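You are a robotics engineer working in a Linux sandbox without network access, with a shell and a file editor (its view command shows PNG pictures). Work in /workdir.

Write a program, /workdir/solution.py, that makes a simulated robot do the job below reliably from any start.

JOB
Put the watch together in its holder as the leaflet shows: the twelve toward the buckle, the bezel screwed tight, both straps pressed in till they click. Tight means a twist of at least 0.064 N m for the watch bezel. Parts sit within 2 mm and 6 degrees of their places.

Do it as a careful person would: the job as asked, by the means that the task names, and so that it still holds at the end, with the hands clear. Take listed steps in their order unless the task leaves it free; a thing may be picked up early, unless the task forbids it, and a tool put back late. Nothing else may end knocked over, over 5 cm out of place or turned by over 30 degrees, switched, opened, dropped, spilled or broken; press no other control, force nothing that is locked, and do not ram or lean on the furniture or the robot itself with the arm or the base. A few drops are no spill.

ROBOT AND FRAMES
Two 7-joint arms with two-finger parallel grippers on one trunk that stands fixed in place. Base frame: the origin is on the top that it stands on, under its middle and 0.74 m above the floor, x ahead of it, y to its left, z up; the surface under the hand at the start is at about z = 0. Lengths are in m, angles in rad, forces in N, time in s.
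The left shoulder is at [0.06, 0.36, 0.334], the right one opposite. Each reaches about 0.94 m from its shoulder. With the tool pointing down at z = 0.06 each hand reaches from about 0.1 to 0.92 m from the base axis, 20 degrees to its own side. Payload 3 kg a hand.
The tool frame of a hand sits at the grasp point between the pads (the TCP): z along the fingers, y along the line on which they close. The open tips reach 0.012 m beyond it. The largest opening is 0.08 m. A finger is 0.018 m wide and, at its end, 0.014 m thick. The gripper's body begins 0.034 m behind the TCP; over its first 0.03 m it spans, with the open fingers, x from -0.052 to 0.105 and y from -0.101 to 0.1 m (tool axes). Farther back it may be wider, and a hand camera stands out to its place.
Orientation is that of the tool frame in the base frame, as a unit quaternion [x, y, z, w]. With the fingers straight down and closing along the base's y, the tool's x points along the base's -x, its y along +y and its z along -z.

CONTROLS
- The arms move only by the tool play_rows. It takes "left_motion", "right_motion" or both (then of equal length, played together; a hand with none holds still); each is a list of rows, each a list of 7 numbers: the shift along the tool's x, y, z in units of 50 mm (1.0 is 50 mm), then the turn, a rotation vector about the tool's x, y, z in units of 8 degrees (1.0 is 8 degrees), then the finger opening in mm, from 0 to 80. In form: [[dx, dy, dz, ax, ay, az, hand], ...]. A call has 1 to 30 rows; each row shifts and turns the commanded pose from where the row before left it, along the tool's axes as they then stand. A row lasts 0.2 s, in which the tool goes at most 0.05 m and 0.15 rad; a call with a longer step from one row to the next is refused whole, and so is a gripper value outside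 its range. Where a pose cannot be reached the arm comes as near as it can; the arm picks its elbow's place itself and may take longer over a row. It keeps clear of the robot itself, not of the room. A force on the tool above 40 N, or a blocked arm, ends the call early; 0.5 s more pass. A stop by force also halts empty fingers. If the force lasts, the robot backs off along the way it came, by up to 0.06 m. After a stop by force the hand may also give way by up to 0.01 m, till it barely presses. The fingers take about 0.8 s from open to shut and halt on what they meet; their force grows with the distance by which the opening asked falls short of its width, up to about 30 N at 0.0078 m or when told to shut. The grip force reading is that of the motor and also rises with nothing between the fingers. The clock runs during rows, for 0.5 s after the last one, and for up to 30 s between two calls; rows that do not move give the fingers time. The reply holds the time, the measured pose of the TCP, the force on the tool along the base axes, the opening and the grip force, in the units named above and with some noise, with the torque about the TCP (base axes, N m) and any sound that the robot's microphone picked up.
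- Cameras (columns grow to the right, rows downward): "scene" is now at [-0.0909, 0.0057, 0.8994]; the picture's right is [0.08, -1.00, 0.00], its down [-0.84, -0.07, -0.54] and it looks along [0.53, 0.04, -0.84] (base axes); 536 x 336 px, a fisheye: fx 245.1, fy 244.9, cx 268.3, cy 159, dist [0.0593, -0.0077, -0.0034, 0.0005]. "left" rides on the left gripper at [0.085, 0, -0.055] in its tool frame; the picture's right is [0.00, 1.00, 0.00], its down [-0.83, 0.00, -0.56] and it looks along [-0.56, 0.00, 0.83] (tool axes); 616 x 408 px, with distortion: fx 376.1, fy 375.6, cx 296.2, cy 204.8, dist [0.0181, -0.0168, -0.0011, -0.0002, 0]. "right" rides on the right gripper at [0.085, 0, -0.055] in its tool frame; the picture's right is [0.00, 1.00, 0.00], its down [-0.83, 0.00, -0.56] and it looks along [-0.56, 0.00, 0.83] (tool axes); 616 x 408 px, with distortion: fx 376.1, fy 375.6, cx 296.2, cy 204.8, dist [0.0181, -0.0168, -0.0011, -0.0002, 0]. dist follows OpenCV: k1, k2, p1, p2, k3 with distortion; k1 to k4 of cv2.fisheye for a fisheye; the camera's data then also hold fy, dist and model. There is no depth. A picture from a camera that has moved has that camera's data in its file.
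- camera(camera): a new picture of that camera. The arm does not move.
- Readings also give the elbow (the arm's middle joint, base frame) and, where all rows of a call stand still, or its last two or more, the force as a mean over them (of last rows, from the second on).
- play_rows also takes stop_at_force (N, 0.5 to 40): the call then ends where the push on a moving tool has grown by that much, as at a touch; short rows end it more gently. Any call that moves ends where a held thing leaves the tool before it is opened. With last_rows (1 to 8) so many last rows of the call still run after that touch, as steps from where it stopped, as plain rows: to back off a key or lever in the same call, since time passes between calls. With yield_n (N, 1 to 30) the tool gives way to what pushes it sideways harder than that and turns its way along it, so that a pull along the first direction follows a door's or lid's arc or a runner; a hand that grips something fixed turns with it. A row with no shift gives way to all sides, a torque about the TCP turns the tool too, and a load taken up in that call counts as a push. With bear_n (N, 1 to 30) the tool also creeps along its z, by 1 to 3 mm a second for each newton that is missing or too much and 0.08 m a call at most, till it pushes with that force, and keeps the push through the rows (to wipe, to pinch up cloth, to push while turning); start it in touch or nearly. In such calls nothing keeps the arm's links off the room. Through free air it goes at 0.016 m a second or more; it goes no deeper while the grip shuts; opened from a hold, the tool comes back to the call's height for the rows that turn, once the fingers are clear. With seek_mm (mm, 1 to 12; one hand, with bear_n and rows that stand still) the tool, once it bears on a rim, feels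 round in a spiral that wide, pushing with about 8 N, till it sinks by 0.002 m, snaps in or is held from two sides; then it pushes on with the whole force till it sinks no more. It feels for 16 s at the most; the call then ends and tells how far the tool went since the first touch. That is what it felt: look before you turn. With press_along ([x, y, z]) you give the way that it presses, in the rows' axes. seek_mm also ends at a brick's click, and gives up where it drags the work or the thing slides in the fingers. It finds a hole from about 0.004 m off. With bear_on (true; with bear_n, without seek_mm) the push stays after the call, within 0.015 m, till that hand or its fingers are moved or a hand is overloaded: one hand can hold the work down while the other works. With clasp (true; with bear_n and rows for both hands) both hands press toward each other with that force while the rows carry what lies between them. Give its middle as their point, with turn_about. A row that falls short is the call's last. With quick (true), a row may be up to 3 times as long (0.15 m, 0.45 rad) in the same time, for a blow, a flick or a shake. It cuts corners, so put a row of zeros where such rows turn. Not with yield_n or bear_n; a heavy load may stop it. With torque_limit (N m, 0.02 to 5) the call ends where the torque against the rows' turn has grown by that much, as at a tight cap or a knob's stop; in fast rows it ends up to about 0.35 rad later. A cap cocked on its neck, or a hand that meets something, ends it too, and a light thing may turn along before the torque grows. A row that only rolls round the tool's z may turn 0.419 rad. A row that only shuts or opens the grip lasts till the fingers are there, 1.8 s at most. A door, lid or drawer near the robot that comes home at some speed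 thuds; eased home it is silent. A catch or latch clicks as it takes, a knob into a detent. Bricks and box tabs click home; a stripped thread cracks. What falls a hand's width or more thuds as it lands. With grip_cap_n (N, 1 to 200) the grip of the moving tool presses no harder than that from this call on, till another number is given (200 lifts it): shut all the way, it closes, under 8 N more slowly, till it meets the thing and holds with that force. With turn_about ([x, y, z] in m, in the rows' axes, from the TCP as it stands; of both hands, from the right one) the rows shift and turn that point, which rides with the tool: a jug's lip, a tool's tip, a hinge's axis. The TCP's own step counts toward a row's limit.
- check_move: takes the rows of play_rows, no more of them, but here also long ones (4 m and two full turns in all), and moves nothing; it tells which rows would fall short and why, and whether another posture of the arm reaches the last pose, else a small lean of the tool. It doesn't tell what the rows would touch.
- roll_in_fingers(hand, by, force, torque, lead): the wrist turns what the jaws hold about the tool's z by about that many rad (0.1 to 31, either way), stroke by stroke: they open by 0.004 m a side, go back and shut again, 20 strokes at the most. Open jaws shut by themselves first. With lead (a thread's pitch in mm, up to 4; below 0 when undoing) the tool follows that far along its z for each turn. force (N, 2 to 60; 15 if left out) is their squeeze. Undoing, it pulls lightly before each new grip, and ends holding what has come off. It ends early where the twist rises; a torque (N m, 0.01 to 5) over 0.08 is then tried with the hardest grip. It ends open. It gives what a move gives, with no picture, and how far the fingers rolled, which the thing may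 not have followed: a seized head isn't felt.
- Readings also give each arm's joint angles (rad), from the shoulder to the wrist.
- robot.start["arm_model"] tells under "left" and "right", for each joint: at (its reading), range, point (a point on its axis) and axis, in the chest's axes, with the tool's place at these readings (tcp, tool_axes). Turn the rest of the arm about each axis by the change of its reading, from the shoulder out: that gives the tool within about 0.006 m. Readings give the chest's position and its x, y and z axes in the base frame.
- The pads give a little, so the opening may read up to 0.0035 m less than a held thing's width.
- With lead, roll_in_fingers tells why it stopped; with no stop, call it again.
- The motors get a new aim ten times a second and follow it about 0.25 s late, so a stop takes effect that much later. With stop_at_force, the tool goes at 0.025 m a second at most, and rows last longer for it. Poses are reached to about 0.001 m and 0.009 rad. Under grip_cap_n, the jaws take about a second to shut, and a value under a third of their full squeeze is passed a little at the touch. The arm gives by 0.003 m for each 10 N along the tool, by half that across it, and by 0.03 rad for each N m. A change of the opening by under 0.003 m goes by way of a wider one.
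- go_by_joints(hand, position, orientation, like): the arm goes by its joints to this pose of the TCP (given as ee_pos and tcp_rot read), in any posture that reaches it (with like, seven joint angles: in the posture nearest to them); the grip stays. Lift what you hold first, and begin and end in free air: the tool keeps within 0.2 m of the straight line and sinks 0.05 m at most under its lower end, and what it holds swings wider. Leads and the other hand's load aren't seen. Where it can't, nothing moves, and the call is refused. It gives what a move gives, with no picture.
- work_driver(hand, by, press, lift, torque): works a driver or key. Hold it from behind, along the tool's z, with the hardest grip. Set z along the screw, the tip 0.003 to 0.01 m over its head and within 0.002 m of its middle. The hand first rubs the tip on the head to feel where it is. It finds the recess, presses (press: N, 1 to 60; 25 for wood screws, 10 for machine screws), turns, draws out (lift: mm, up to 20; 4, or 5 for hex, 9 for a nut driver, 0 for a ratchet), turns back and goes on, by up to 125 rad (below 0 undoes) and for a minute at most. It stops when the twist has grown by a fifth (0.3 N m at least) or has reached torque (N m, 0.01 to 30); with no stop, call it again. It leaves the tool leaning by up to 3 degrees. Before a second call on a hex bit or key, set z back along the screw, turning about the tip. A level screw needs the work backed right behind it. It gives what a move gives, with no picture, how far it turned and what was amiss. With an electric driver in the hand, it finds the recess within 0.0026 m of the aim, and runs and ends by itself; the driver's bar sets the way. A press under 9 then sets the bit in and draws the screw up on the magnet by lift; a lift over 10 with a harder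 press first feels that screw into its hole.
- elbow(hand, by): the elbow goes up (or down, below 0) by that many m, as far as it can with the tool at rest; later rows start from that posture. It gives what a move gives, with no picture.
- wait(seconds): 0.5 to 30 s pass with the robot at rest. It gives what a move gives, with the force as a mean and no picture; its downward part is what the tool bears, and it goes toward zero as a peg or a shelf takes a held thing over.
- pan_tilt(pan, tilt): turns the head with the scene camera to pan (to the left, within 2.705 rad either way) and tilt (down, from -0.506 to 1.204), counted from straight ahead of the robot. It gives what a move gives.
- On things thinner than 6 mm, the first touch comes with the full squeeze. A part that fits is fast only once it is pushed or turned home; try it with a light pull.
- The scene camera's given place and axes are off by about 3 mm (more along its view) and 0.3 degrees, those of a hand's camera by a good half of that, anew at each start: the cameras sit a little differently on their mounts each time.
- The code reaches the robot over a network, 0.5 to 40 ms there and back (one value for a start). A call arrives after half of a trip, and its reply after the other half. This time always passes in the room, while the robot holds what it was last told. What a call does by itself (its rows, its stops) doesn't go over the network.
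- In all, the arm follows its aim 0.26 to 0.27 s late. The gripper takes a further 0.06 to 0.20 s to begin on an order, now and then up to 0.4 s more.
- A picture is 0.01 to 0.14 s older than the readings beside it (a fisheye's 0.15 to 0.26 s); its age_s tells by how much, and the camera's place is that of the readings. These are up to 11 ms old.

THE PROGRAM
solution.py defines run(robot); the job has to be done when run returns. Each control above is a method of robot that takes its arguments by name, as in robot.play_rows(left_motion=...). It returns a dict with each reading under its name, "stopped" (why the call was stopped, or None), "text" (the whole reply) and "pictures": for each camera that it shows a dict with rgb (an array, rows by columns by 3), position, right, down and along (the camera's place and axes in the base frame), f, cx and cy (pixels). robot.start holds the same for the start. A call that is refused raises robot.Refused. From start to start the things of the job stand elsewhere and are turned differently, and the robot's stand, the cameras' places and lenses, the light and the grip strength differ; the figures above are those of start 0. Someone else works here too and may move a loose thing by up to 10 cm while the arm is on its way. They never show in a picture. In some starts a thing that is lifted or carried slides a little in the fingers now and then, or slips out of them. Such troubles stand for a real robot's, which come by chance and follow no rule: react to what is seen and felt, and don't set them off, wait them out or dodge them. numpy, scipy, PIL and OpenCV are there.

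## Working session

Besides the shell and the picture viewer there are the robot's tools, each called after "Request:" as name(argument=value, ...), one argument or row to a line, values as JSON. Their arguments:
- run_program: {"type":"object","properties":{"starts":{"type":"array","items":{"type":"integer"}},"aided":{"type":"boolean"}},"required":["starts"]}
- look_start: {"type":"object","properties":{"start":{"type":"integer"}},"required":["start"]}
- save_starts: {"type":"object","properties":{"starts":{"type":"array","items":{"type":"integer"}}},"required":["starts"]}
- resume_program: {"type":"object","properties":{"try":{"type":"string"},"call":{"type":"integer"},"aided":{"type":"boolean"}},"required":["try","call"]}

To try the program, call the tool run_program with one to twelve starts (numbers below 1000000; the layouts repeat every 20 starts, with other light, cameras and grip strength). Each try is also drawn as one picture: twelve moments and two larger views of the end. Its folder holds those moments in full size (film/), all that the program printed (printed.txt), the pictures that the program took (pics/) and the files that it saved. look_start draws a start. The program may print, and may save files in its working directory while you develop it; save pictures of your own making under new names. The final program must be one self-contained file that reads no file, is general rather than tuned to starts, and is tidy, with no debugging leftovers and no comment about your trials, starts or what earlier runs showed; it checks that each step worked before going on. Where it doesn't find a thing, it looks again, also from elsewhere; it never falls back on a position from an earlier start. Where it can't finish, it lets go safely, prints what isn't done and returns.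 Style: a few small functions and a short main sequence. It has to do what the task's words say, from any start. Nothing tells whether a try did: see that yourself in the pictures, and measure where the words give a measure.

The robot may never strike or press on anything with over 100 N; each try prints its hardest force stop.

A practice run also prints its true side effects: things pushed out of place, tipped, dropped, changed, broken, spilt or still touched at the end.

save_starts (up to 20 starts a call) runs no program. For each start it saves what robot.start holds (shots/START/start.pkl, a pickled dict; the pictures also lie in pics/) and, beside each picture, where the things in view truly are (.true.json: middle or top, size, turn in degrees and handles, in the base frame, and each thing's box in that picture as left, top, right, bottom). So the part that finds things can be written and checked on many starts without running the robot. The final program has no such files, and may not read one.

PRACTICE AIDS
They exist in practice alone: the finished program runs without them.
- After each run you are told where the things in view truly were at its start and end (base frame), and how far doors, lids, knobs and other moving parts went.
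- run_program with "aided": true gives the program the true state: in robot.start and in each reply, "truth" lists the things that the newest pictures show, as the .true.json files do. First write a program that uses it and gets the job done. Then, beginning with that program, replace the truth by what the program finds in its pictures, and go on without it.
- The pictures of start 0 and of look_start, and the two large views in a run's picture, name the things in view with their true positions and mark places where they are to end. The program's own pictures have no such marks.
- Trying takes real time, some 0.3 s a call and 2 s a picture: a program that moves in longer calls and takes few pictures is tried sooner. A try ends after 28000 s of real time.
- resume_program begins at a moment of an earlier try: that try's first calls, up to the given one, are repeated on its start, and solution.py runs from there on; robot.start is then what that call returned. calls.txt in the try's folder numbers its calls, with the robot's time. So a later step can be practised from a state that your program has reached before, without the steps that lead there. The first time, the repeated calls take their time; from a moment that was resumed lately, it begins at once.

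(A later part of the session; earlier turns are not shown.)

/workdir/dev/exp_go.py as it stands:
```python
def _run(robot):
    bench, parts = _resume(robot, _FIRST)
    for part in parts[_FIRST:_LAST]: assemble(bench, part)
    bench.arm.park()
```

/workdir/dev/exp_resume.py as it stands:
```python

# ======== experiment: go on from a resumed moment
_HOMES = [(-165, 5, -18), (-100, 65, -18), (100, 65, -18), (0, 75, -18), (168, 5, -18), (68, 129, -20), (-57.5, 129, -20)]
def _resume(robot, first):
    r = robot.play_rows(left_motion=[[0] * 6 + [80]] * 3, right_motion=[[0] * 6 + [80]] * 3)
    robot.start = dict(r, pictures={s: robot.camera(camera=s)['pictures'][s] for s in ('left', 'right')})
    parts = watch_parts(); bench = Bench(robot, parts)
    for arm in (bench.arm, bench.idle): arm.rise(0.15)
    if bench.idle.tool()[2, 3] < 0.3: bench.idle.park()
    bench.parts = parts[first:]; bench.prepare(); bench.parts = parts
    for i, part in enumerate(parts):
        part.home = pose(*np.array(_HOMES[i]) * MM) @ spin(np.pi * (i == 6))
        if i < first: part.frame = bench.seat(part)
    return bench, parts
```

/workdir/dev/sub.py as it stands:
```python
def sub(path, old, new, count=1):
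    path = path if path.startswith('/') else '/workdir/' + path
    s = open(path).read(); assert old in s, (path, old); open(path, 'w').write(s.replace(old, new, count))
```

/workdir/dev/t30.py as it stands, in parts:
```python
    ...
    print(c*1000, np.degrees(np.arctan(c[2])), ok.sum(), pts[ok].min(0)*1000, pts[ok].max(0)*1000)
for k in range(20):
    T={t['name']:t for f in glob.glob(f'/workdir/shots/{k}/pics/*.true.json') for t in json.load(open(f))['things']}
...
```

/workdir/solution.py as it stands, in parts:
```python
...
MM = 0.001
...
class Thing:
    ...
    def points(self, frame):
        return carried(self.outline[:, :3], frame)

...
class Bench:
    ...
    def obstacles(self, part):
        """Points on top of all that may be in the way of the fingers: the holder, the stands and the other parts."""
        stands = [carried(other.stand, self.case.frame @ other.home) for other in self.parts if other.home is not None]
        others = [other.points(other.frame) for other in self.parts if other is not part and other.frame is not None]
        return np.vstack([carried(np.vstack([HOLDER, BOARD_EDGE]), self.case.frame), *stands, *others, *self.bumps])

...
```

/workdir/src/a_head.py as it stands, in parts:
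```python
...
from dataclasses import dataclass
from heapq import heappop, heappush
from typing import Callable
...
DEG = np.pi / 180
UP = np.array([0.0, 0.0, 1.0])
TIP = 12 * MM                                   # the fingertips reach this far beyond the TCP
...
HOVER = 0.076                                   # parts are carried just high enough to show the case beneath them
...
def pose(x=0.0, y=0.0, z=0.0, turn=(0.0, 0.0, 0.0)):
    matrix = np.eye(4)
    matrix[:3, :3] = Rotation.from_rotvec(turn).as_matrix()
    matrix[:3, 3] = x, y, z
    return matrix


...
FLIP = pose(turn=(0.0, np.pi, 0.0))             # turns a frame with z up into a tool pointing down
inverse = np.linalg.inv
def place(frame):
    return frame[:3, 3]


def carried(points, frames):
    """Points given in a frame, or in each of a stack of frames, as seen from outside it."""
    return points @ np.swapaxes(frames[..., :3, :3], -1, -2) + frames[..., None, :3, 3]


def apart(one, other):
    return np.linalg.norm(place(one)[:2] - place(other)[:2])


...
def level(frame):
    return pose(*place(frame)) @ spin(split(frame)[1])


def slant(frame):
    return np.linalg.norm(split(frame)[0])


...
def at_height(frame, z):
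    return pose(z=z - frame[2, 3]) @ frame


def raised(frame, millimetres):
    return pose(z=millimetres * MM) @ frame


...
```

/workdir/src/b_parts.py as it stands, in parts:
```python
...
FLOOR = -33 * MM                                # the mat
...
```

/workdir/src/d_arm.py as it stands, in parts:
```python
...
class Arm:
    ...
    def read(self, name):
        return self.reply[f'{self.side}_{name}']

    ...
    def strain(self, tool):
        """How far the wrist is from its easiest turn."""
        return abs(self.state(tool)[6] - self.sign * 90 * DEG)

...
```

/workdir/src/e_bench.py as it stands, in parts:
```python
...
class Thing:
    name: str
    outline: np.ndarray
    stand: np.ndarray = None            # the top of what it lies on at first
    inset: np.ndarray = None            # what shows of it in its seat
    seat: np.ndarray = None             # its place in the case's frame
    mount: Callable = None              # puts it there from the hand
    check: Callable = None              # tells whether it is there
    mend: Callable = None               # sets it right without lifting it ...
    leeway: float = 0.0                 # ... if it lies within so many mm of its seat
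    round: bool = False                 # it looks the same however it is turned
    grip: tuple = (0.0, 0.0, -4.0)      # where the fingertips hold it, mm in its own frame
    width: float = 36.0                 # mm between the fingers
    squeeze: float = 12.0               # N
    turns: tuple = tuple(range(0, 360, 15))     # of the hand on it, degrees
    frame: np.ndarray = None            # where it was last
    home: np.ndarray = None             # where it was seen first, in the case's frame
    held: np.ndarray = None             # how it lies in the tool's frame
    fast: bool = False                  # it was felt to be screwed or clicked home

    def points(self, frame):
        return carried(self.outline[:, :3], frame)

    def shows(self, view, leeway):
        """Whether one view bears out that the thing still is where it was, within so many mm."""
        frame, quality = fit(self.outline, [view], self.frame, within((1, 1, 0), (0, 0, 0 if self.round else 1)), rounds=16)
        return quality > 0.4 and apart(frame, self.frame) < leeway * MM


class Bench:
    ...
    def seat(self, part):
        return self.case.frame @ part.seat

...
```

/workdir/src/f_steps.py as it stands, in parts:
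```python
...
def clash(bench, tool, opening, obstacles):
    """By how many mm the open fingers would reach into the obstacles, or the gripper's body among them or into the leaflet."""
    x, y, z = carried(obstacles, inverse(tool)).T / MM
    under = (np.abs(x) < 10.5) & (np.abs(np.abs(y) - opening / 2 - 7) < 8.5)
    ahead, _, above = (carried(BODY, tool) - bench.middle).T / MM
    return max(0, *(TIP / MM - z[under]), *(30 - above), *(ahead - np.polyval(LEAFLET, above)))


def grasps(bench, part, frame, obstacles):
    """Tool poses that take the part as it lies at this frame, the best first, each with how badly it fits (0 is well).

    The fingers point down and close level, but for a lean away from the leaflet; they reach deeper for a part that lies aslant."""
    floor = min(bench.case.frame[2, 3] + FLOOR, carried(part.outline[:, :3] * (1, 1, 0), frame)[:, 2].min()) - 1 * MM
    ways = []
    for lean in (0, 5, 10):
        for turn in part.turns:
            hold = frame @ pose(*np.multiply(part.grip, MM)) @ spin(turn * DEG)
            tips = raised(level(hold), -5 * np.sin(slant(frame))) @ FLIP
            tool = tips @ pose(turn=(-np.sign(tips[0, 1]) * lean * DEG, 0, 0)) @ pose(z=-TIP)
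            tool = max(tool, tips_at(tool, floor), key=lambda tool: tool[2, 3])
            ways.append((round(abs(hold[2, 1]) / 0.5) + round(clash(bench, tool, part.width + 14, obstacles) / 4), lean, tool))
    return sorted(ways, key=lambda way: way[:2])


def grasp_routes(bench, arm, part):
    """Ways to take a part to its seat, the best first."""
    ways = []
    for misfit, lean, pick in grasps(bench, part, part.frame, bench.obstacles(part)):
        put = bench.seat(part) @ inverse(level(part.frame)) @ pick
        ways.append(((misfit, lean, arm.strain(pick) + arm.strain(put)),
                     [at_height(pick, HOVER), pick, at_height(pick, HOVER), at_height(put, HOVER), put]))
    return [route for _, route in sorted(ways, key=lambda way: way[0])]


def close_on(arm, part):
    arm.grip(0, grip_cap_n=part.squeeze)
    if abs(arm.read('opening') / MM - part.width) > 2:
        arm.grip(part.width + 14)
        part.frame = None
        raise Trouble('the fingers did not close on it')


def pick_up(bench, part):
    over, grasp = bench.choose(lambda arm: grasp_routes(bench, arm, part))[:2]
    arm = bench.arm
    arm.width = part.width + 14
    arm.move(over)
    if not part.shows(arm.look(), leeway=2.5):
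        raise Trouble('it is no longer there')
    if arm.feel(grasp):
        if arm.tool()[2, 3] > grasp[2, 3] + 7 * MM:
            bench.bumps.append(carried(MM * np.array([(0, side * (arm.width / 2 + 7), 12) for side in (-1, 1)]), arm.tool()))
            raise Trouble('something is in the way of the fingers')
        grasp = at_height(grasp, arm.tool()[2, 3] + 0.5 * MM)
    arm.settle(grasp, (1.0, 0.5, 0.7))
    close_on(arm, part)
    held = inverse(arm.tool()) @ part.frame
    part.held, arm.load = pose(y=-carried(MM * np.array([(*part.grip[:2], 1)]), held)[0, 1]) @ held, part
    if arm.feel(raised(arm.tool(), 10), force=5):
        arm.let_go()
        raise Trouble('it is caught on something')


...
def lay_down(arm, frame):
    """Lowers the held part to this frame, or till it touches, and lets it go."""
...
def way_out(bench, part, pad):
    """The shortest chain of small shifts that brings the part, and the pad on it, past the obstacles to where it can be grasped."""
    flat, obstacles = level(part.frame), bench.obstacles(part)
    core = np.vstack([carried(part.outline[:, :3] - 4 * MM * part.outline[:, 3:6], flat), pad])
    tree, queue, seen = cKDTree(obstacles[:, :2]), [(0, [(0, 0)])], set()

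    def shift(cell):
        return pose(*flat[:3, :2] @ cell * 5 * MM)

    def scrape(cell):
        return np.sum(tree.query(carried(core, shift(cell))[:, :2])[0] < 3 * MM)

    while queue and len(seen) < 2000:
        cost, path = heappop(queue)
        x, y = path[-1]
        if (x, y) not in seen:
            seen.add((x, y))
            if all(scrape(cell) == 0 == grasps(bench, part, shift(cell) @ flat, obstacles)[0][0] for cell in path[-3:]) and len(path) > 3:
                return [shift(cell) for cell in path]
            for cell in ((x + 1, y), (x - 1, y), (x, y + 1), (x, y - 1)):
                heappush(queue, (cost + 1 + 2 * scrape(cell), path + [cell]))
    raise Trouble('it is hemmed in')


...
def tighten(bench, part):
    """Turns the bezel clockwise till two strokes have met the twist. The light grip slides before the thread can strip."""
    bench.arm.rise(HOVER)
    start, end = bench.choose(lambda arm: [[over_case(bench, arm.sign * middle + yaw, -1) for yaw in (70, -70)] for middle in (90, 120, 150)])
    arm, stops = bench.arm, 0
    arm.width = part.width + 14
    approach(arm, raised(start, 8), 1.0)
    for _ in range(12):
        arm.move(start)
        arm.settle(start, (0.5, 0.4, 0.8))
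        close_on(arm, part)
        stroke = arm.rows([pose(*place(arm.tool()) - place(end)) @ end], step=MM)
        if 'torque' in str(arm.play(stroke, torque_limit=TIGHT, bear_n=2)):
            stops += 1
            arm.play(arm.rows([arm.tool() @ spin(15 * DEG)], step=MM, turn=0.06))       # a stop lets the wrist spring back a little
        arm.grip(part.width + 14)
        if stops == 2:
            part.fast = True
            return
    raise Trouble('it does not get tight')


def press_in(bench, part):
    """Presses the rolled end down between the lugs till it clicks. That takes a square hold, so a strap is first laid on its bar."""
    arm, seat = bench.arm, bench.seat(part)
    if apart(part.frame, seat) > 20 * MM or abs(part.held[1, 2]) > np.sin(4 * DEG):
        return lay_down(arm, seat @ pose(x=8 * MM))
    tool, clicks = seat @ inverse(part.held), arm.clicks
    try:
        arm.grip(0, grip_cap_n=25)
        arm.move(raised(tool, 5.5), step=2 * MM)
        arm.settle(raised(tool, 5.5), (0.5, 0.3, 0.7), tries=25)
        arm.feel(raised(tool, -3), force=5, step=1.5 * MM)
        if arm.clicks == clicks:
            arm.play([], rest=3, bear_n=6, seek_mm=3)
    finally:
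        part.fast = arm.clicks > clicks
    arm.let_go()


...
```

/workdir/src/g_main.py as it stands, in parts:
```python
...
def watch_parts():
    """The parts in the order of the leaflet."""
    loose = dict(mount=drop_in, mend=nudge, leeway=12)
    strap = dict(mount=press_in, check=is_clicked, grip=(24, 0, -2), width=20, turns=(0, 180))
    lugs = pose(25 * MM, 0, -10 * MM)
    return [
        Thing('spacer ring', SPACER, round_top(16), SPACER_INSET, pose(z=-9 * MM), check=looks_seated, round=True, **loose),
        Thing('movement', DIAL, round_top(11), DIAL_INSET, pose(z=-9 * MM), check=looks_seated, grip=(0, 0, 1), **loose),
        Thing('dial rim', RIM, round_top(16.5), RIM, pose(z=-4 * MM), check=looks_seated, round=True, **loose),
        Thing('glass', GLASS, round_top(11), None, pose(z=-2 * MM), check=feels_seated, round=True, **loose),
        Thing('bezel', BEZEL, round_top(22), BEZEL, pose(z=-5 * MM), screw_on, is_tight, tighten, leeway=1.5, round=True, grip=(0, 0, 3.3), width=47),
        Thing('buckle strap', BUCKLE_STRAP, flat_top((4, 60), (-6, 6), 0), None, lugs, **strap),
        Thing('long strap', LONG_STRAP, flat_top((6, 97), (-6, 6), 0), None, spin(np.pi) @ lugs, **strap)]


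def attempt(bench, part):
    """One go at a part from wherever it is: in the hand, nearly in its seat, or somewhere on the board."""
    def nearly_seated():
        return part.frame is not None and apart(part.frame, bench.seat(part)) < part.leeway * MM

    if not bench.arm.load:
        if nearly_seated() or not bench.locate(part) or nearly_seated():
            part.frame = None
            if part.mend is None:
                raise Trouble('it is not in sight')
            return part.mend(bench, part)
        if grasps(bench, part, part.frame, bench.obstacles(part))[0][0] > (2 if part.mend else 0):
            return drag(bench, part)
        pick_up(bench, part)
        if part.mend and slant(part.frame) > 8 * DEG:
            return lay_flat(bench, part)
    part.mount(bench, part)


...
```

```bash
cd /workdir; grep -v "search" runs/040_start11/log.txt | cut -c1-230 | sed -n 5,50p; echo; grep -v "search" runs/039_start17/log.txt | cut -c1-200 | head -24
```

```text
[ 20  360s]   fit CASE [ 238.   100.8   40.9    0.     0.    89.3] q=0.78 moved [ 1.8 -0.2 -0.9] [ 0.   0.   0.1] q0=0.12
[ 25  374s]   fit BUCKLE_STRAP [361.   42.8  20.7   0.7  -0.2 -85.9] q=0.97 moved [ 1.7 -0.3  0.3] [ 1.4 -1.7 -0.2] q0=0.53
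[ 25  374s] > pick_up buckle strap
[ 28  376s]   fit BUCKLE_STRAP [361.2  42.8  20.7   0.7  -0.2 -85.9] q=0.97 moved [ 0.2  0.   0. ] [-0. -0.  0.] q0=0.97
[ 29  380s]     feel right 1 calls, err [ 0.3  0.1 -1. ] at [361.5  18.5  31.3   0.5  -5.   94.1] 
[ 30  381s]     settle right 1 calls, err [ 0.1  0.3  0.1] at [361.4  18.7  30.2   0.5  -5.   94.1] 
[ 31  383s]     grip 0 0.0207 10.8 [3.5, -0.1, -0.6] [0.02, -0.03, -0.01] right [ 1.   0.4 -0.1  2.4 -0.1  0.2 -0.6]
[ 32  384s]         truth buckle strap [363.  -3.  35. -86.   0.]
[ 32  384s]     feel right 1 calls, err [ 1.3  0.9 -0.7] at [361.3  17.4  41.4   0.   -5.   94.1] 
[ 32  384s] > press_in buckle strap
[ 32  384s] > lay_down
[ 33  386s]         truth buckle strap [363.  -2.  68. -86.   0.]
[ 34  388s]         truth buckle strap [238.  23.  69. -90.   0.]
[ 34  388s]     settle right 0 calls, err [ 0.2 -0.5  0.2] at [237.1  43.7  75.8  -0.7  -4.7  89.4] 
[ 35  393s]         truth buckle strap [236.  23.  36. -91.   0.]
[ 35  393s]     feel right 1 calls, err [ 0.4  0.7 -1.6] at [235.7  43.5  42.7  -0.7  -4.7  88.9] 
[ 36  394s]         truth buckle strap [236.  23.  33. -91.   0.]
[ 36  394s]     grip 32 0.0318 0.0 [1.3, 0.3, -0.1] [0.0, -0.03, -0.02] right [ 1.3  0.3 -0.1  2.6 -0.2  0.2 -0.2]
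[ 37  395s] > is_clicked buckle strap
[ 43  399s]   fit CASE [237.9 100.6  40.8   0.    0.  -90.9] q=0.88 moved [-0.1 -0.2 -0.1] [ 0.   0.  -0.2] q0=0.87
[ 43  399s]   fit BUCKLE_STRAP [237.1  73.5  30.4   0.5  -0.  -90.8] q=0.64 moved [-0.4 -2.1 -0.4] [ 0.5 -0.   0.1] q0=0.58
[ 43  399s] < is_clicked False
[ 48  402s]   fit BUCKLE_STRAP [236.9  68.1  30.5   0.4  -0.2 -90.8] q=0.84 moved [ 0.1  0.7 -2. ] [ 0.1 -0.3  0. ] q0=0.65
[ 48  402s] > pick_up buckle strap
[ 51  404s]   fit BUCKLE_STRAP [237.1  68.   30.5   0.4  -0.2 -90.7] q=0.83 moved [ 0.2 -0.1  0. ] [-0.  -0.   0.1] q0=0.82
[ 52  407s]     feel right 1 calls, err [ 0.6  0.2 -1.6] at [236.4  43.5  41.9   0.2  -0.   89.1] 
[ 53  408s]     settle right 1 calls, err [ 0.5  0.2 -0.4] at [236.4  43.6  40.7   0.2  -0.   89.1] 
[ 54  410s]     grip 0 0.0203 9.7 [0.0, 0.3, 0.6] [-0.04, -0.01, -0.02] right [ 1.2  0.3 -0.   2.6  0.   0.2 -0.4]
[ 55  412s]         truth buckle strap [237.  23.  43. -91.   0.]
[ 55  412s]     feel right 1 calls, err [-0.4 -0.4  0.9] at [236.9  43.9  49.7   0.2  -0.   89.1] 
[ 55  412s] > press_in buckle strap
[ 56  413s]     grip 0 0.0199 21.7 [1.0, 0.6, -0.3] [-0.03, 0.01, -0.03] right [ 1.2  0.3 -0.   2.6  0.   0.2 -0.4]
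[ 57  415s]         truth buckle strap [236.  32.  39. -91.   1.]
[ 60  418s]         truth watch movement [238. 103.  34. -92.   0.]
[ 60  418s]         truth dial rim [238. 103.  38. -91.   0.]
[ 60  418s]         truth watch glass [238. 103.  40. -92.   0.]
[ 60  418s]         truth watch bezel [238. 103.  40. -91.   0.]
[ 60  418s]         truth buckle strap [236.  34.  38. -91.   1.]
[ 60  418s]         truth open watch case [236. 103.  35. -91.   0.]
[ 60  418s]         truth watch board [287. 102.  18. -90.   0.]
[ 64  421s]     settle right 7 calls, err [-0.2 -0.2 -0.2] at [237.3  51.3  46.8  -0.5   0.2  88.9] 
[ 65  423s]     play_rows stopped in row 5 (right hand): TOUCH HEARD None [ 237.    50.9   44. ] [-0.1, -3.7, 0.6] [0.01, 0.03, -0.02] 0.0197 [ 1.2  0.3 -0.   2.5  0.   0.3 -0.4]
[ 65  423s]         truth buckle strap [237.  34.  36. -91.   1.]
[ 65  423s]     feel right 1 calls, err [ 0.2  0.1 -5.9] at [237.   50.9  44.   -0.3   0.2  88.8] True
[ 66  425s]     play_rows stopped in row 3 (right hand): it sank and bears again, or is held from two sides HEARD snap [ 237.    50.6   41. ] [-1.2, -2.9, 0.3] [-0.05, 0.01, 0.03] 0.0197 [ 1.2  0.4 -0.   2.5  0.   0.2 -0.4]
[ 66  425s]         truth buckle strap [237.  33.  34. -91.   0.]

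[  3  318s]   fit OPEN_PADS [ 401.6 -418.3  580.3   -0.1    0.1    0. ] q=0.98 moved [ 1.6  1.7  0.2] [-0.1 -0.   0.1] q0=0.24
[  3  318s]   fit OPEN_PADS [367.9 -34.5  80.8  -0.  -10.1 -87.6] q=0.96 moved [ 0.1  2.2  6.8] [ 0.  0.  0.] q0=0.18
[ 10  330s] > come
[ 11  334s] > survey
[ 21  348s]   fit CASE [ 237.8   49.6   40.9    0.     0.    89.2] q=0.79 moved [ 0.1 -0.8 -1.4] [ 0.   0.  -0.6] q0=0.31
[ 26  362s]   fit BUCKLE_STRAP [386.9 -15.3  12.    1.   14.8 -67.3] q=0.86 moved [ 0.5 -1.7 -2.9] [-4.8  6.4  2.3] q0=0.30
[ 26  362s] > drag buckle strap
[ 27  362s] > way_out buckle strap
[ 27  362s] > is_clicked buckle strap
[ 32  374s]   fit CASE [238.2  49.7  41.2   0.    0.  -90.8] q=0.90 moved [ 0.4  0.1  0.3] [ 0.  0.  0.] q0=0.87
[ 32  374s]   fit BUCKLE_STRAP [234.7  24.6  26.3  -3.4   1.8 -89.6] q=0.22 moved [-3.3 -0.1 -4.9] [-3.4  1.8  1.2] q0=0.02
[ 32  374s] < is_clicked False
[ 37  378s]   fit BUCKLE_STRAP [386.9 -15.6  12.3   0.9  15.7 -67.3] q=0.86 moved [ 0.  -0.3  0.3] [-0.1  0.8  0. ] q0=0.86
[ 37  378s] > drag buckle strap
[ 38  378s] > way_out buckle strap
[ 38  378s] > is_clicked buckle strap
[ 43  391s]   fit CASE [238.   49.5  40.9   0.    0.  -90.7] q=0.90 moved [-0.2 -0.3 -0.3] [ 0.   0.   0.1] q0=0.88
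[ 43  391s]   fit BUCKLE_STRAP [234.5  24.6  25.8  -3.3   2.  -89.1] q=0.23 moved [-3.2  0.2 -5.1] [-3.2  2.   1.6] q0=0.03
[ 43  391s] < is_clicked False
[ 48  395s]   fit BUCKLE_STRAP [387.  -15.4  12.    0.6  15.6 -67.4] q=0.86 moved [ 0.1  0.2 -0.3] [-0.3 -0.1 -0.1] q0=0.86
[ 48  395s] > drag buckle strap
[ 49  395s] > way_out buckle strap
[ 49  395s] > is_clicked buckle strap
[ 54  405s]   fit CASE [238.   49.6  40.8   0.    0.  -90.8] q=0.89 moved [ 0.   0.1 -0.1] [ 0.   0.  -0.1] q0=0.89
```

```bash
cd /workdir/dev; python - <<'E'
from sub import sub
sub('src/f_steps.py', """    tree, queue, seen = cKDTree(obstacles[:, :2]), [(0, [(0, 0)])], set()
""", """    tree = cKDTree(obstacles[obstacles[:, 2] > part.points(part.frame)[:, 2].mean() + 1 * MM, :2])
    queue, seen = [(0, [(0, 0)])], set()
""")
sub('src/f_steps.py', "        if (x, y) not in seen:\n", "        if (x, y) not in seen and shift((x, y))[0, 3] < 8 * MM:          # never on toward the leaflet\n")
E
cd ..; cat > dev/go.sh <<'E'
#!/bin/sh
cd /workdir; ./build.sh; (cat dev/exp_resume.py; echo "_FIRST, _LAST = $1, $2"; cat dev/exp_go.py) >> solution.py
E
chmod +x dev/go.sh; dev/go.sh 5 6
```

```text
1026 solution.py
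```

Request:
resume_program(
  try="037_start17",
  call=225,
  aided=true,
)

```text
start 17: the program crashed; ended at 642 s after 223 calls; force stops 0; side effects: none; picture: runs/041_start17/film.png
truly, at the start (base frame, m): watch movement middle [0.303, 0.15, 0.026], turned -115.0 degrees; watch bezel middle [0.243, -0.118, 0.027], turned -90.0 degrees; buckle strap middle [0.367, -0.063, 0.024], turned -90.0 degrees; long watch strap middle [0.367, 0.161, 0.023], turned -90.0 degrees; watch leaflet middle [0.544, -0.025, 0.133], turned -89.0 degrees
truly, at the end (base frame, m): watch movement middle [0.238, 0.05, 0.034], turned -92.0 degrees; dial rim middle [0.238, 0.05, 0.038], turned -92.0 degrees; watch glass middle [0.238, 0.05, 0.04], turned -90.0 degrees; watch bezel middle [0.238, 0.05, 0.04], turned -91.0 degrees; buckle strap middle [0.376, 0.011, 0.012], turned -64.0 degrees; long watch strap middle [0.367, 0.161, 0.023], turned -90.0 degrees; open watch case middle [0.236, 0.05, 0.035], turned -91.0 degrees; watch board middle [0.288, 0.05, 0.018], turned -90.0 degrees; watch leaflet middle [0.544, -0.025, 0.133], turned -89.0 degrees
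buckle strap: something is in the way of the fingers
buckle strap: something is in the way of the fingers
calls 223 robot s 642 real s 534
Traceback (most recent call last):
  File "solution.py", line 1022, in run
    try: _run(_Spy(robot))
         ~~~~^^^^^^^^^^^^^
  File "solution.py", line 1044, in _run
    for part in parts[_FIRST:_LAST]: assemble(bench, part)
                                     ~~~~~~~~^^^^^^^^^^^^^
  File "solution.py", line 935, in assemble
    raise Trouble(f'the {part.name} could not be fitted')
<run_path>.Trouble: the buckle strap could not be fitted
```

```bash
cd /workdir; grep -v -E "search|fit CASE|is_clicked" runs/041_start17/log.txt | cut -c1-200 | sed -n 5,45p
```

```text
[ 26  371s]   fit BUCKLE_STRAP [386.7 -15.6  12.3   0.8  15.7 -67.4] q=0.86 moved [ 0.2 -2.2 -3. ] [-5.5  7.1  2.3] q0=0.27
[ 26  371s] > drag buckle strap
[ 27  371s] > way_out buckle strap
[ 27  371s] < way_out [ 0.  0.] [-3.8  9.2] [-7.7 18.5] [-5. 25.] [-8.8 34.2] [-12.7  43.5] [-16.5  52.7] [-20.4  61.9] [-24.2  71.2]
[ 29  376s]     settle right 1 calls, err [-0.5  0.1  0.3] at [396.9 -62.5  75.7   0.2   0.2  22.8] 
[ 30  381s]     play_rows stopped in row 26 (right hand): TOUCH HEARD None [397.1 -62.6  26.3] [0.4, 0.2, 0.3] [0.01, 0.0, -0.01] 0.0001 [ 0.9  0.4 -0.2  2.5  0.3  0.2  0.1]
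[ 30  381s]     feel right 1 calls, err [ -0.6  -0.1 -14.3] at [397.1 -62.6  26.3  -0.1  -0.   22.4] True
[ 31  388s]         truth buckle strap [400. -24.  14. -66.   3.]
[ 32  389s]         truth buckle strap [399. -22.  14. -67.   4.]
[ 33  391s]         truth buckle strap [400. -22.  11. -68.  19.]
[ 39  396s]   fit BUCKLE_STRAP [234.4  24.7  26.2  -3.1   2.8 -89.3] q=0.24 moved [-3.3  0.2 -4.9] [-3.1  2.9  1.5] q0=0.03
[ 44  400s]   fit BUCKLE_STRAP [366.7  52.1  14.5   0.5   5.9 -64.1] q=0.14 moved [ 4.3 -3.5  2.2] [ 0.7  5.9  3.2] q0=0.03
[ 44  400s]   fit BUCKLE_STRAP [382.5  20.4  12.8   0.3  14.1 -68. ] q=0.94 moved [ 20.  -35.2   0.4] [ 0.2 14.1 -0.6] q0=0.03
[ 44  400s] > drag buckle strap
[ 45  400s] > way_out buckle strap
[ 45  400s] < way_out [ 0.  0.] [-3.8  9.3] [-7.5 18.5] [-11.3  27.8] [-15.   37.1] [-18.8  46.3]
[ 47  405s]     settle right 1 calls, err [ 0.4 -0.2  0.2] at [391.7 -27.3  75.8   0.   -0.1  22. ] 
[ 48  410s]     play_rows stopped in row 26 (right hand): TOUCH HEARD None [391.4 -27.9  27.2] [0.0, 0.2, 0.2] [0.02, 0.0, -0.01] 0.0001 [ 1.   0.4 -0.2  2.5  0.3  0.3  0.2]
[ 48  410s]         truth buckle strap [400. -22.  11. -67.  12.]
[ 48  410s]     feel right 1 calls, err [  0.9  -0.7 -15.1] at [391.4 -27.9  27.2  -0.1  -0.1  22. ] True
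[ 49  416s]         truth buckle strap [394.   2.  13. -65.   2.]
[ 56  423s]   fit BUCKLE_STRAP [234.3  24.3  26.7  -2.5   1.4 -89.7] q=0.23 moved [-3.3 -0.4 -4.5] [-2.5  1.4  1.2] q0=0.03
[ 61  426s]   fit BUCKLE_STRAP [364.9  68.7   7.9  -1.8  -5.5 -68.6] q=0.26 moved [ 3.  -2.6 -4.9] [-1.7 -5.5 -0.7] q0=0.18
[ 61  426s]   fit BUCKLE_STRAP [374.7  42.6   9.1   0.    0.5 -64.8] q=0.95 moved [ 12.8 -28.7  -3.7] [ 0.1  0.5  3.1] q0=0.18
[ 61  426s] > drag buckle strap
[ 62  426s] > way_out buckle strap
[ 62  426s] < way_out [ 0.  0.] [-4.3  9.1] [-10.9  11.4] [-20.    7.2]
[ 64  431s]     settle right 1 calls, err [ 0.9 -0.2  0.9] at [386.   -4.6  75.1   0.1   0.1  25.2] 
[ 65  437s]     play_rows stopped in row 26 (right hand): TOUCH HEARD None [385.9  -5.1  26.6] [-0.7, -0.5, 0.6] [0.01, -0.01, -0.02] 0.0001 [ 1.   0.5 -0.1  2.4  0.2  0.3  0.2]
[ 65  437s]         truth buckle strap [394.   2.  12. -65.   0.]
[ 65  437s]     feel right 1 calls, err [  1.2  -0.6 -14.4] at [385.9  -5.1  26.6   0.1   0.2  25.2] True
[ 66  440s]         truth buckle strap [390.   5.  12. -64.   0.]
[ 73  447s]   fit BUCKLE_STRAP [234.6  24.3  25.7  -3.2   1.6 -89.3] q=0.23 moved [-3.2 -0.2 -5.2] [-3.2  1.7  1.4] q0=0.03
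[ 78  451s]   fit BUCKLE_STRAP [365.6  59.5   7.2  -1.9  -4.2 -67.8] q=0.44 moved [10.9  9.6 -2. ] [-1.8 -4.2 -2.9] q0=-0.00
[ 78  451s]   fit BUCKLE_STRAP [369.9  46.1   9.1   1.    0.5 -63.5] q=0.94 moved [15.1 -3.7  0. ] [ 1.   0.5  1.3] q0=-0.00
[ 78  451s] > drag buckle strap
[ 79  451s] > way_out buckle strap
[ 79  451s] < way_out [ 0.  0.] [-9.  -4.5]
[ 81  455s]     settle right 1 calls, err [-0.5  0.7  0. ] at [386.7   2.3  76.   -0.1  -0.   26.7] 
[ 82  461s]     play_rows stopped in row 28 (right hand): TOUCH HEARD None [ 387.     2.5   26.8] [-0.2, -0.1, -0.1] [0.0, -0.02, -0.01] 0.0001 [ 1.   0.5 -0.1  2.4  0.2  0.3  0.2]
[ 82  461s]     feel right 1 calls, err [ -0.9   0.7 -14.9] at [387.    2.5  26.8  -0.2  -0.1  26.7] True
```

```bash
cd /workdir; grep -E "< way_out|truth buckle|pick_up|TOUCH" runs/041_start17/log.txt | cut -c1-170 | sed -n 12,60p
```

```text
[ 65  437s]         truth buckle strap [394.   2.  12. -65.   0.]
[ 66  440s]         truth buckle strap [390.   5.  12. -64.   0.]
[ 79  451s] < way_out [ 0.  0.] [-9.  -4.5]
[ 82  461s]     play_rows stopped in row 28 (right hand): TOUCH HEARD None [ 387.     2.5   26.8] [-0.2, -0.1, -0.1] [0.0, -0.02, -0.01] 0.0001 [ 1.   0.5 -0.1  2.4  0.2 
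[ 83  464s]         truth buckle strap [383.   2.  12. -64.   0.]
[ 95  474s] > pick_up buckle strap
[ 99  481s]     play_rows stopped in row 19 (right hand): TOUCH HEARD None [ 372.4   19.8   26.7] [-0.3, 0.1, -0.3] [0.02, -0.01, 0.01] 0.034 [ 1.   0.5 -0.1  2.5 -0.3  0
[112  490s] < way_out [ 0.  0.] [-9.  -4.4] [ -4.6 -13.4]
[114  500s]     play_rows stopped in row 29 (right hand): TOUCH HEARD None [384.1  -0.3  26.5] [-0.2, -0.7, 1.0] [0.02, -0.02, 0.03] 0.0 [ 1.   0.5 -0.1  2.4  0.2  0.3  0
[115  502s]         truth buckle strap [381.  -5.  12. -64.   0.]
[128  513s] < way_out [ 0.  0.] [-2.3 -6.7]
[131  523s]     play_rows stopped in row 27 (right hand): TOUCH HEARD None [382.3  -6.4  26.5] [-0.7, -0.4, 1.3] [0.0, 0.0, 0.0] 0.0 [ 1.   0.5 -0.1  2.4  0.2  0.3  0.2]
[132  525s]         truth buckle strap [382. -12.  12. -64.   0.]
[144  536s] > pick_up buckle strap
[148  542s]     play_rows stopped in row 18 (right hand): TOUCH HEARD None [ 370.6    7.    26.7] [0.4, 0.2, 0.4] [-0.01, 0.03, 0.02] 0.0339 [ 1.   0.5 -0.1  2.5 -0.4  0.
[161  552s] < way_out [ 0.  0.] [-4.4  9. ] [-8.9 17.9] [-6.6 24.6] [-11.1  33.6]
[165  562s]     play_rows stopped in row 26 (right hand): TOUCH HEARD None [383.  -13.1  26.5] [-0.2, -0.8, 0.8] [-0.02, 0.01, -0.02] 0.0 [ 1.   0.4 -0.1  2.4  0.2  0.3  
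[166  567s]         truth buckle strap [380.  -3.  12. -64.   0.]
[179  577s] < way_out [ 0.  0.] [-4.5  8.9] [-9.  17.9]
[182  587s]     play_rows stopped in row 27 (right hand): TOUCH HEARD None [380.9  -4.1  26.6] [0.1, -0.4, 0.3] [-0.01, 0.0, -0.01] 0.0 [ 1.   0.5 -0.1  2.4  0.2  0.3  0.
[183  590s]         truth buckle strap [378.   4.  12. -64.   0.]
[196  601s] < way_out [ 0.  0.] [-4.4  9. ] [-8.8 17.9]
[199  611s]     play_rows stopped in row 26 (right hand): TOUCH HEARD None [ 378.4    2.    26.7] [-0.1, -0.8, -0.3] [-0.01, 0.05, -0.03] 0.0 [ 1.   0.5 -0.1  2.4  0.2  0
[200  613s]         truth buckle strap [377.   7.  12. -64.   0.]
[213  624s] < way_out [ 0.  0.] [-4.4  9. ]
[215  633s]     play_rows stopped in row 27 (right hand): TOUCH HEARD None [ 378.7    6.5   26.6] [0.8, 1.1, -0.4] [0.01, -0.01, 0.0] 0.0 [ 1.   0.5 -0.1  2.4  0.2  0.3  
[216  636s]         truth buckle strap [376.  11.  12. -64.   0.]
```

```bash
cd /workdir/dev; python - <<'E'
from sub import sub
s = open('/workdir/src/f_steps.py').read()
a, b = s.index('def grasps('), s.index('def close_on')
s = s[:a] + '''def grasps(bench, part, frame, obstacles):
    """Tool poses that take the part as it lies at this frame, each after its rank; the first figure tells how badly it fits (0 is well).

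    The fingers point down and close level. On a stand they may lean away from the leaflet; for a slanting part they reach deeper."""
    bottom = carried(part.outline[:, :3] * (1, 1, 0), frame)[:, 2].min()
    floor = min(bottom, bench.case.frame[2, 3] + FLOOR)
    ways = []
    for choice, grip in enumerate(part.grips):
        for turn in part.turns:
            hold = frame @ pose(*np.multiply(grip, MM), turn=turn * DEG * UP)
            tips = raised(level(hold), -5 * np.sin(slant(frame)))
            tips = at_height(tips, max(tips[2, 3], floor - 1 * MM)) @ FLIP
            for lean in (0, 5, 10) if bottom > floor + 8 * MM else (0,):
                tool = tips @ pose(turn=(-np.sign(tips[0, 1]) * lean * DEG, 0, 0)) @ pose(z=-TIP)
                misfit = round(abs(hold[2, 1]) / 0.5) + round(clash(bench, tool, part.width + 14, obstacles) / 5)
                ways.append(((misfit, choice, lean), tool))
    return ways


def misfit(bench, part, frame, obstacles):
    return min(rank[0] for rank, _ in grasps(bench, part, frame, obstacles))


def grasp_routes(bench, arm, part):
    """Ways to take a part to its seat, the best first."""
    ways = []
    for rank, pick in grasps(bench, part, part.frame, bench.obstacles(part)):
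        put = bench.seat(part) @ inverse(level(part.frame)) @ pick
        ways.append(((*rank, arm.strain(pick) + arm.strain(put)),
                     [at_height(pick, HOVER), pick, at_height(pick, HOVER), at_height(put, HOVER), put]))
    return [route for _, route in sorted(ways, key=lambda way: way[0])]


'''.replace("                misfit = round", "                flaws = round").replace("((misfit, choice", "((flaws, choice") + s[b:]
open('/workdir/src/f_steps.py', 'w').write(s)
sub('src/f_steps.py', "if abs(arm.read('opening') / MM - part.width) > 2:", "if not -3 < arm.read('opening') / MM - part.width < 5:")
sub('src/f_steps.py', "carried(MM * np.array([(*part.grip[:2], 1)]), held)[0, 1]", "carried(np.array([(place(inverse(held))[0], 0, MM)]), held)[0, 1]")
sub('src/f_steps.py', """    if apart(part.frame, seat) > 20 * MM or abs(part.held[1, 2]) > np.sin(4 * DEG):
        return lay_down(arm, seat @ pose(x=8 * MM))
""", """    square = slant(FLIP @ part.held) < 4 * DEG and abs(place(inverse(part.held))[0] / MM - part.grips[0][0]) < 4
    if apart(part.frame, seat) > 25 * MM or not square:
        return lay_down(arm, seat @ pose(x=12 * MM))
""")
sub('src/f_steps.py', """    def scrape(cell):
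        return np.sum(tree.query(carried(core, shift(cell))[:, :2])[0] < 3 * MM)
""", """    def scrape(cell):
        return np.sum(tree.query(carried(core, shift(cell))[:, :2])[0] < 3 * MM)

    @cache
    def open_at(cell):
        return misfit(bench, part, shift(cell) @ flat, obstacles) == 0
""")
sub('src/f_steps.py', "            if all(scrape(cell) == 0 == grasps(bench, part, shift(cell) @ flat, obstacles)[0][0] for cell in path[-3:]) and len(path) > 3:",
 "            if len(path) > 4 and not scrape((x, y)) and all(open_at((x + i, y + j)) for i, j in ((0, 0), (3, 0), (-3, 0), (0, 1), (0, -1))):")
sub('src/a_head.py', "from heapq", "from functools import cache\nfrom heapq")
sub('src/e_bench.py', "    grip: tuple = (0.0, 0.0, -4.0)      # where the fingertips hold it, mm in its own frame", "    grips: tuple = ((0, 0, -4),)        # where the fingertips may hold it, the best first: mm in its own frame")
sub('src/g_main.py', "grip=(24, 0, -2)", "grips=[(x, 0, -2) for x in (24, 40, 10, 68, 83, 2)]")
sub('src/g_main.py', "grip=(0, 0, 1)", "grips=[(0, 0, 1)]")
sub('src/g_main.py', "grip=(0, 0, 3.3)", "grips=[(0, 0, 3.3)]")
sub('src/g_main.py', "grasps(bench, part, part.frame, bench.obstacles(part))[0][0] >", "misfit(bench, part, part.frame, bench.obstacles(part)) >")
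sub('src/g_main.py', "range(12)", "range(20)")
E
go.sh 5 6 2>/dev/null || ./go.sh 5 6
```

```text
1039 solution.py
```

Request:
resume_program(
  try="037_start17",
  call=225,
  aided=true,
)

```text
start 17: the program ran to its end; ended at 755 s after 312 calls; force stops 0; side effects: none; picture: runs/042_start17/film.png
truly, at the start (base frame, m): watch movement middle [0.303, 0.15, 0.026], turned -115.0 degrees; watch bezel middle [0.243, -0.118, 0.027], turned -90.0 degrees; buckle strap middle [0.367, -0.063, 0.024], turned -90.0 degrees; long watch strap middle [0.367, 0.161, 0.023], turned -90.0 degrees; watch leaflet middle [0.544, -0.025, 0.133], turned -89.0 degrees
truly, at the end (base frame, m): watch bezel middle [0.238, 0.05, 0.04], turned -90.0 degrees; buckle strap middle [0.238, -0.02, 0.034], turned -90.0 degrees; long watch strap middle [0.367, 0.161, 0.023], turned -90.0 degrees
buckle strap: it slipped out of the fingers
buckle strap: something is in the way of the fingers
calls 312 robot s 756 real s 782
```

```bash
cd /workdir; grep -E "< way_out|truth buckle|> [pl]|TOUCH|grip|snap" runs/042_start17/log.txt | cut -c1-170 | head -70
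```

```text
[ 27  361s] < way_out [ 0.  0.] [-3.9  9.2] [-7.7 18.5] [-5. 25.] [-8.9 34.2] [-12.7  43.4] [-16.6  52.7] [-20.5  61.9] [-24.3  71.1] [-28.2  80.4] [-32.   89.6] [-35.9  
[ 30  372s]     play_rows stopped in row 27 (right hand): TOUCH HEARD None [396.8 -63.   26.3] [-0.2, 0.5, -0.6] [0.0, 0.03, 0.01] 0.0002 [ 0.9  0.4 -0.2  2.5  0.3  0.2  
[ 30  372s]         truth buckle strap [405. -57.  10. -69.  13.]
[ 31  379s]         truth buckle strap [398. -30.  14. -68.   4.]
[ 32  383s]         truth buckle strap [397. -27.  11. -68.   0.]
[ 66  426s] < way_out [ 0.  0.] [-3.8  9.2] [-7.7 18.5] [-11.5  27.7] [-15.4  36.9] [-19.2  46.2] [-23.   55.4] [-26.9  64.6] [-30.7  73.9]
[ 70  437s]     play_rows stopped in row 27 (right hand): TOUCH HEARD None [393.2 -31.6  26.5] [0.8, 0.6, -0.4] [-0.01, -0.01, 0.0] 0.0002 [ 1.   0.4 -0.1  2.5  0.2  0.2 
[ 71  444s]         truth buckle strap [392.  -7.  18. -66.   9.]
[ 72  446s]         truth buckle strap [392.  -6.  12. -67.   0.]
[ 90  467s] < way_out [ 0.  0.] [-4.   9.2] [-8.  18.3] [-12.   27.5] [-16.   36.6] [-20.   45.8] [-24.1  55. ]
[ 93  477s]     play_rows stopped in row 26 (right hand): TOUCH HEARD None [389.6  -9.9  26.7] [-0.1, 0.6, 1.0] [-0.01, -0.04, 0.01] 0.0002 [ 1.   0.5 -0.1  2.4  0.2  0.3
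[ 94  483s]         truth buckle strap [379.  19.  12. -67.   0.]
[107  494s] < way_out [ 0.  0.] [-4.   9.2] [-7.9 18.4] [-11.9  27.6]
[110  505s]     play_rows stopped in row 27 (right hand): TOUCH HEARD None [ 378.3   17.1   26.7] [0.2, -0.5, 0.5] [0.01, 0.02, 0.0] 0.0002 [ 1.   0.5 -0.1  2.4  0.2  0.3
[111  508s]         truth buckle strap [376.  29.  12. -67.   0.]
[124  518s] < way_out [ 0.  0.] [-9.2 -3.9] [-18.4  -7.8]
[126  528s]     play_rows stopped in row 28 (right hand): TOUCH HEARD None [ 377.3   26.9   26.7] [-0.1, 0.9, 1.1] [0.0, -0.02, -0.02] 0.0002 [ 1.1  0.5 -0.1  2.4  0.2  0
[127  531s]         truth buckle strap [366.  24.  12. -67.   0.]
[140  541s] < way_out [ 0.  0.] [-3.9  9.2] [-13.1   5.3]
[143  551s]     play_rows stopped in row 26 (right hand): TOUCH HEARD None [ 366.5   22.6   26.6] [0.2, -0.3, 1.3] [-0.03, 0.0, 0.01] 0.0002 [ 1.1  0.5 -0.1  2.4  0.2  0.
[144  554s]         truth buckle strap [364.  27.  12. -67.   0.]
[157  564s] < way_out [ 0.  0.] [-3.9  9.2] [-1.2 15.8]
[160  574s]     play_rows stopped in row 28 (right hand): TOUCH HEARD None [ 364.    25.    26.7] [-0.5, -1.0, 0.1] [-0.01, -0.03, 0.0] 0.0002 [ 1.1  0.5 -0.1  2.4  0.2  
[161  577s]         truth buckle strap [363.  31.  12. -67.   0.]
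[174  587s] < way_out [ 0.  0.] [-3.8  9.3] [-1.1 15.8]
[177  597s]     play_rows stopped in row 26 (right hand): TOUCH HEARD None [ 363.8   30.    26.7] [-0.7, 0.1, 0.5] [-0.02, -0.02, 0.01] 0.0002 [ 1.1  0.5 -0.1  2.4  0.2  
[178  600s]         truth buckle strap [364.  34.  12. -67.   0.]
[191  610s] < way_out [ 0.  0.] [-3.8  9.3] [-1.1 15.8]
[193  619s]     play_rows stopped in row 26 (right hand): TOUCH HEARD None [ 364.4   32.6   26.3] [-0.4, 0.4, -0.6] [-0.02, 0.01, -0.01] 0.0002 [ 1.1  0.5 -0.1  2.4  0.2 
[194  622s]         truth buckle strap [364.  37.  12. -68.   0.]
[206  632s] > pick_up buckle strap
[210  639s]     play_rows stopped in row 20 (right hand): TOUCH HEARD None [ 349.6   78.9   21.3] [-0.4, 0.3, 0.8] [-0.01, 0.04, -0.05] 0.0341 [ 0.9  0.5  0.1  2.3 -0.1  
[213  642s]     grip 0 0.0214 10.5 [-0.1, -0.1, -0.1] [0.04, -0.01, -0.01] right [ 0.9  0.5  0.1  2.3 -0.1  0.3 -0.9]
[215  646s]     grip 32 0.0319 0.1 [-0.5, 0.6, -0.4] [0.04, -0.02, 0.02] right [ 0.9  0.5  0.1  2.3 -0.1  0.4 -0.9]
[227  655s] > pick_up buckle strap
[231  660s]     play_rows stopped in row 16 (right hand): TOUCH HEARD None [ 347.1   78.    34.5] [0.5, 1.0, -1.6] [0.02, 0.03, -0.05] 0.0337 [ 0.9  0.5  0.1  2.3 -0.1  0
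[244  670s] < way_out [ 0.  0.] [-9.3 -3.7] [-12.1 -10.2]
[247  680s]     play_rows stopped in row 28 (right hand): TOUCH HEARD None [ 365.    37.2   26.4] [-0.5, -0.4, 0.1] [0.01, 0.01, 0.0] 0.0 [ 1.1  0.5 -0.1  2.4  0.2  0.3  
[248  683s]         truth buckle strap [358.  33.  12. -68.   0.]
[260  693s] > pick_up buckle strap
[264  700s]     play_rows stopped in row 20 (right hand): TOUCH HEARD None [ 357.    37.    21.1] [0.1, -0.4, -0.1] [-0.01, 0.01, 0.01] 0.034 [ 0.8  0.5  0.1  2.4 -0.1  0
[266  702s]     grip 0 0.0191 10.4 [-0.6, 0.9, -0.3] [0.02, 0.02, -0.01] right [ 0.8  0.5  0.1  2.4 -0.1  0.3 -0.9]
[267  704s]         truth buckle strap [357.  33.  22. -68.   0.]
[267  704s] > press_in buckle strap
[267  704s] > lay_down
[268  705s]         truth buckle strap [358.  33.  66. -68.   2.]
[269  708s]         truth buckle strap [237. -33.  66. -90.   2.]
[270  712s]         truth buckle strap [237. -33.  34. -90.   2.]
[271  713s]         truth buckle strap [237. -33.  33. -90.   0.]
[271  713s]     grip 32 0.0323 0.0 [0.0, -0.6, -1.2] [0.01, 0.0, -0.02] right [ 1.   0.2  0.1  2.8 -0.1  0.1 -0.4]
[283  722s] > pick_up buckle strap
[290  730s]     grip 0 0.0206 10.2 [0.3, -0.8, -0.7] [-0.02, 0.02, 0.01] right [ 1.   0.3  0.1  2.7 -0.1  0.1 -0.4]
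[291  732s]         truth buckle strap [236. -34.  44. -91.   0.]
[291  732s] > press_in buckle strap
[292  733s]     grip 0 0.0201 22.8 [-0.4, -0.8, -0.2] [0.04, -0.01, -0.01] right [ 1.   0.2  0.1  2.7 -0.1  0.2 -0.4]
[293  735s]         truth buckle strap [238. -21.  39. -91.   1.]
[302  744s]     play_rows stopped in row 7 (right hand): TOUCH HEARD snap [ 237.3    0.9   40.8] [-0.2, 0.1, 0.3] [0.03, -0.04, -0.01] 0.0201 [ 1.   0.3  0.1  2.7 -0.1  0
[302  744s]         truth buckle strap [237. -20.  34. -91.   0.]
[303  745s]     grip 32 0.0317 0.2 [0.8, 0.5, 0.8] [0.0, -0.04, 0.0] right [ 1.   0.3  0.1  2.7 -0.1  0.2 -0.4]
```

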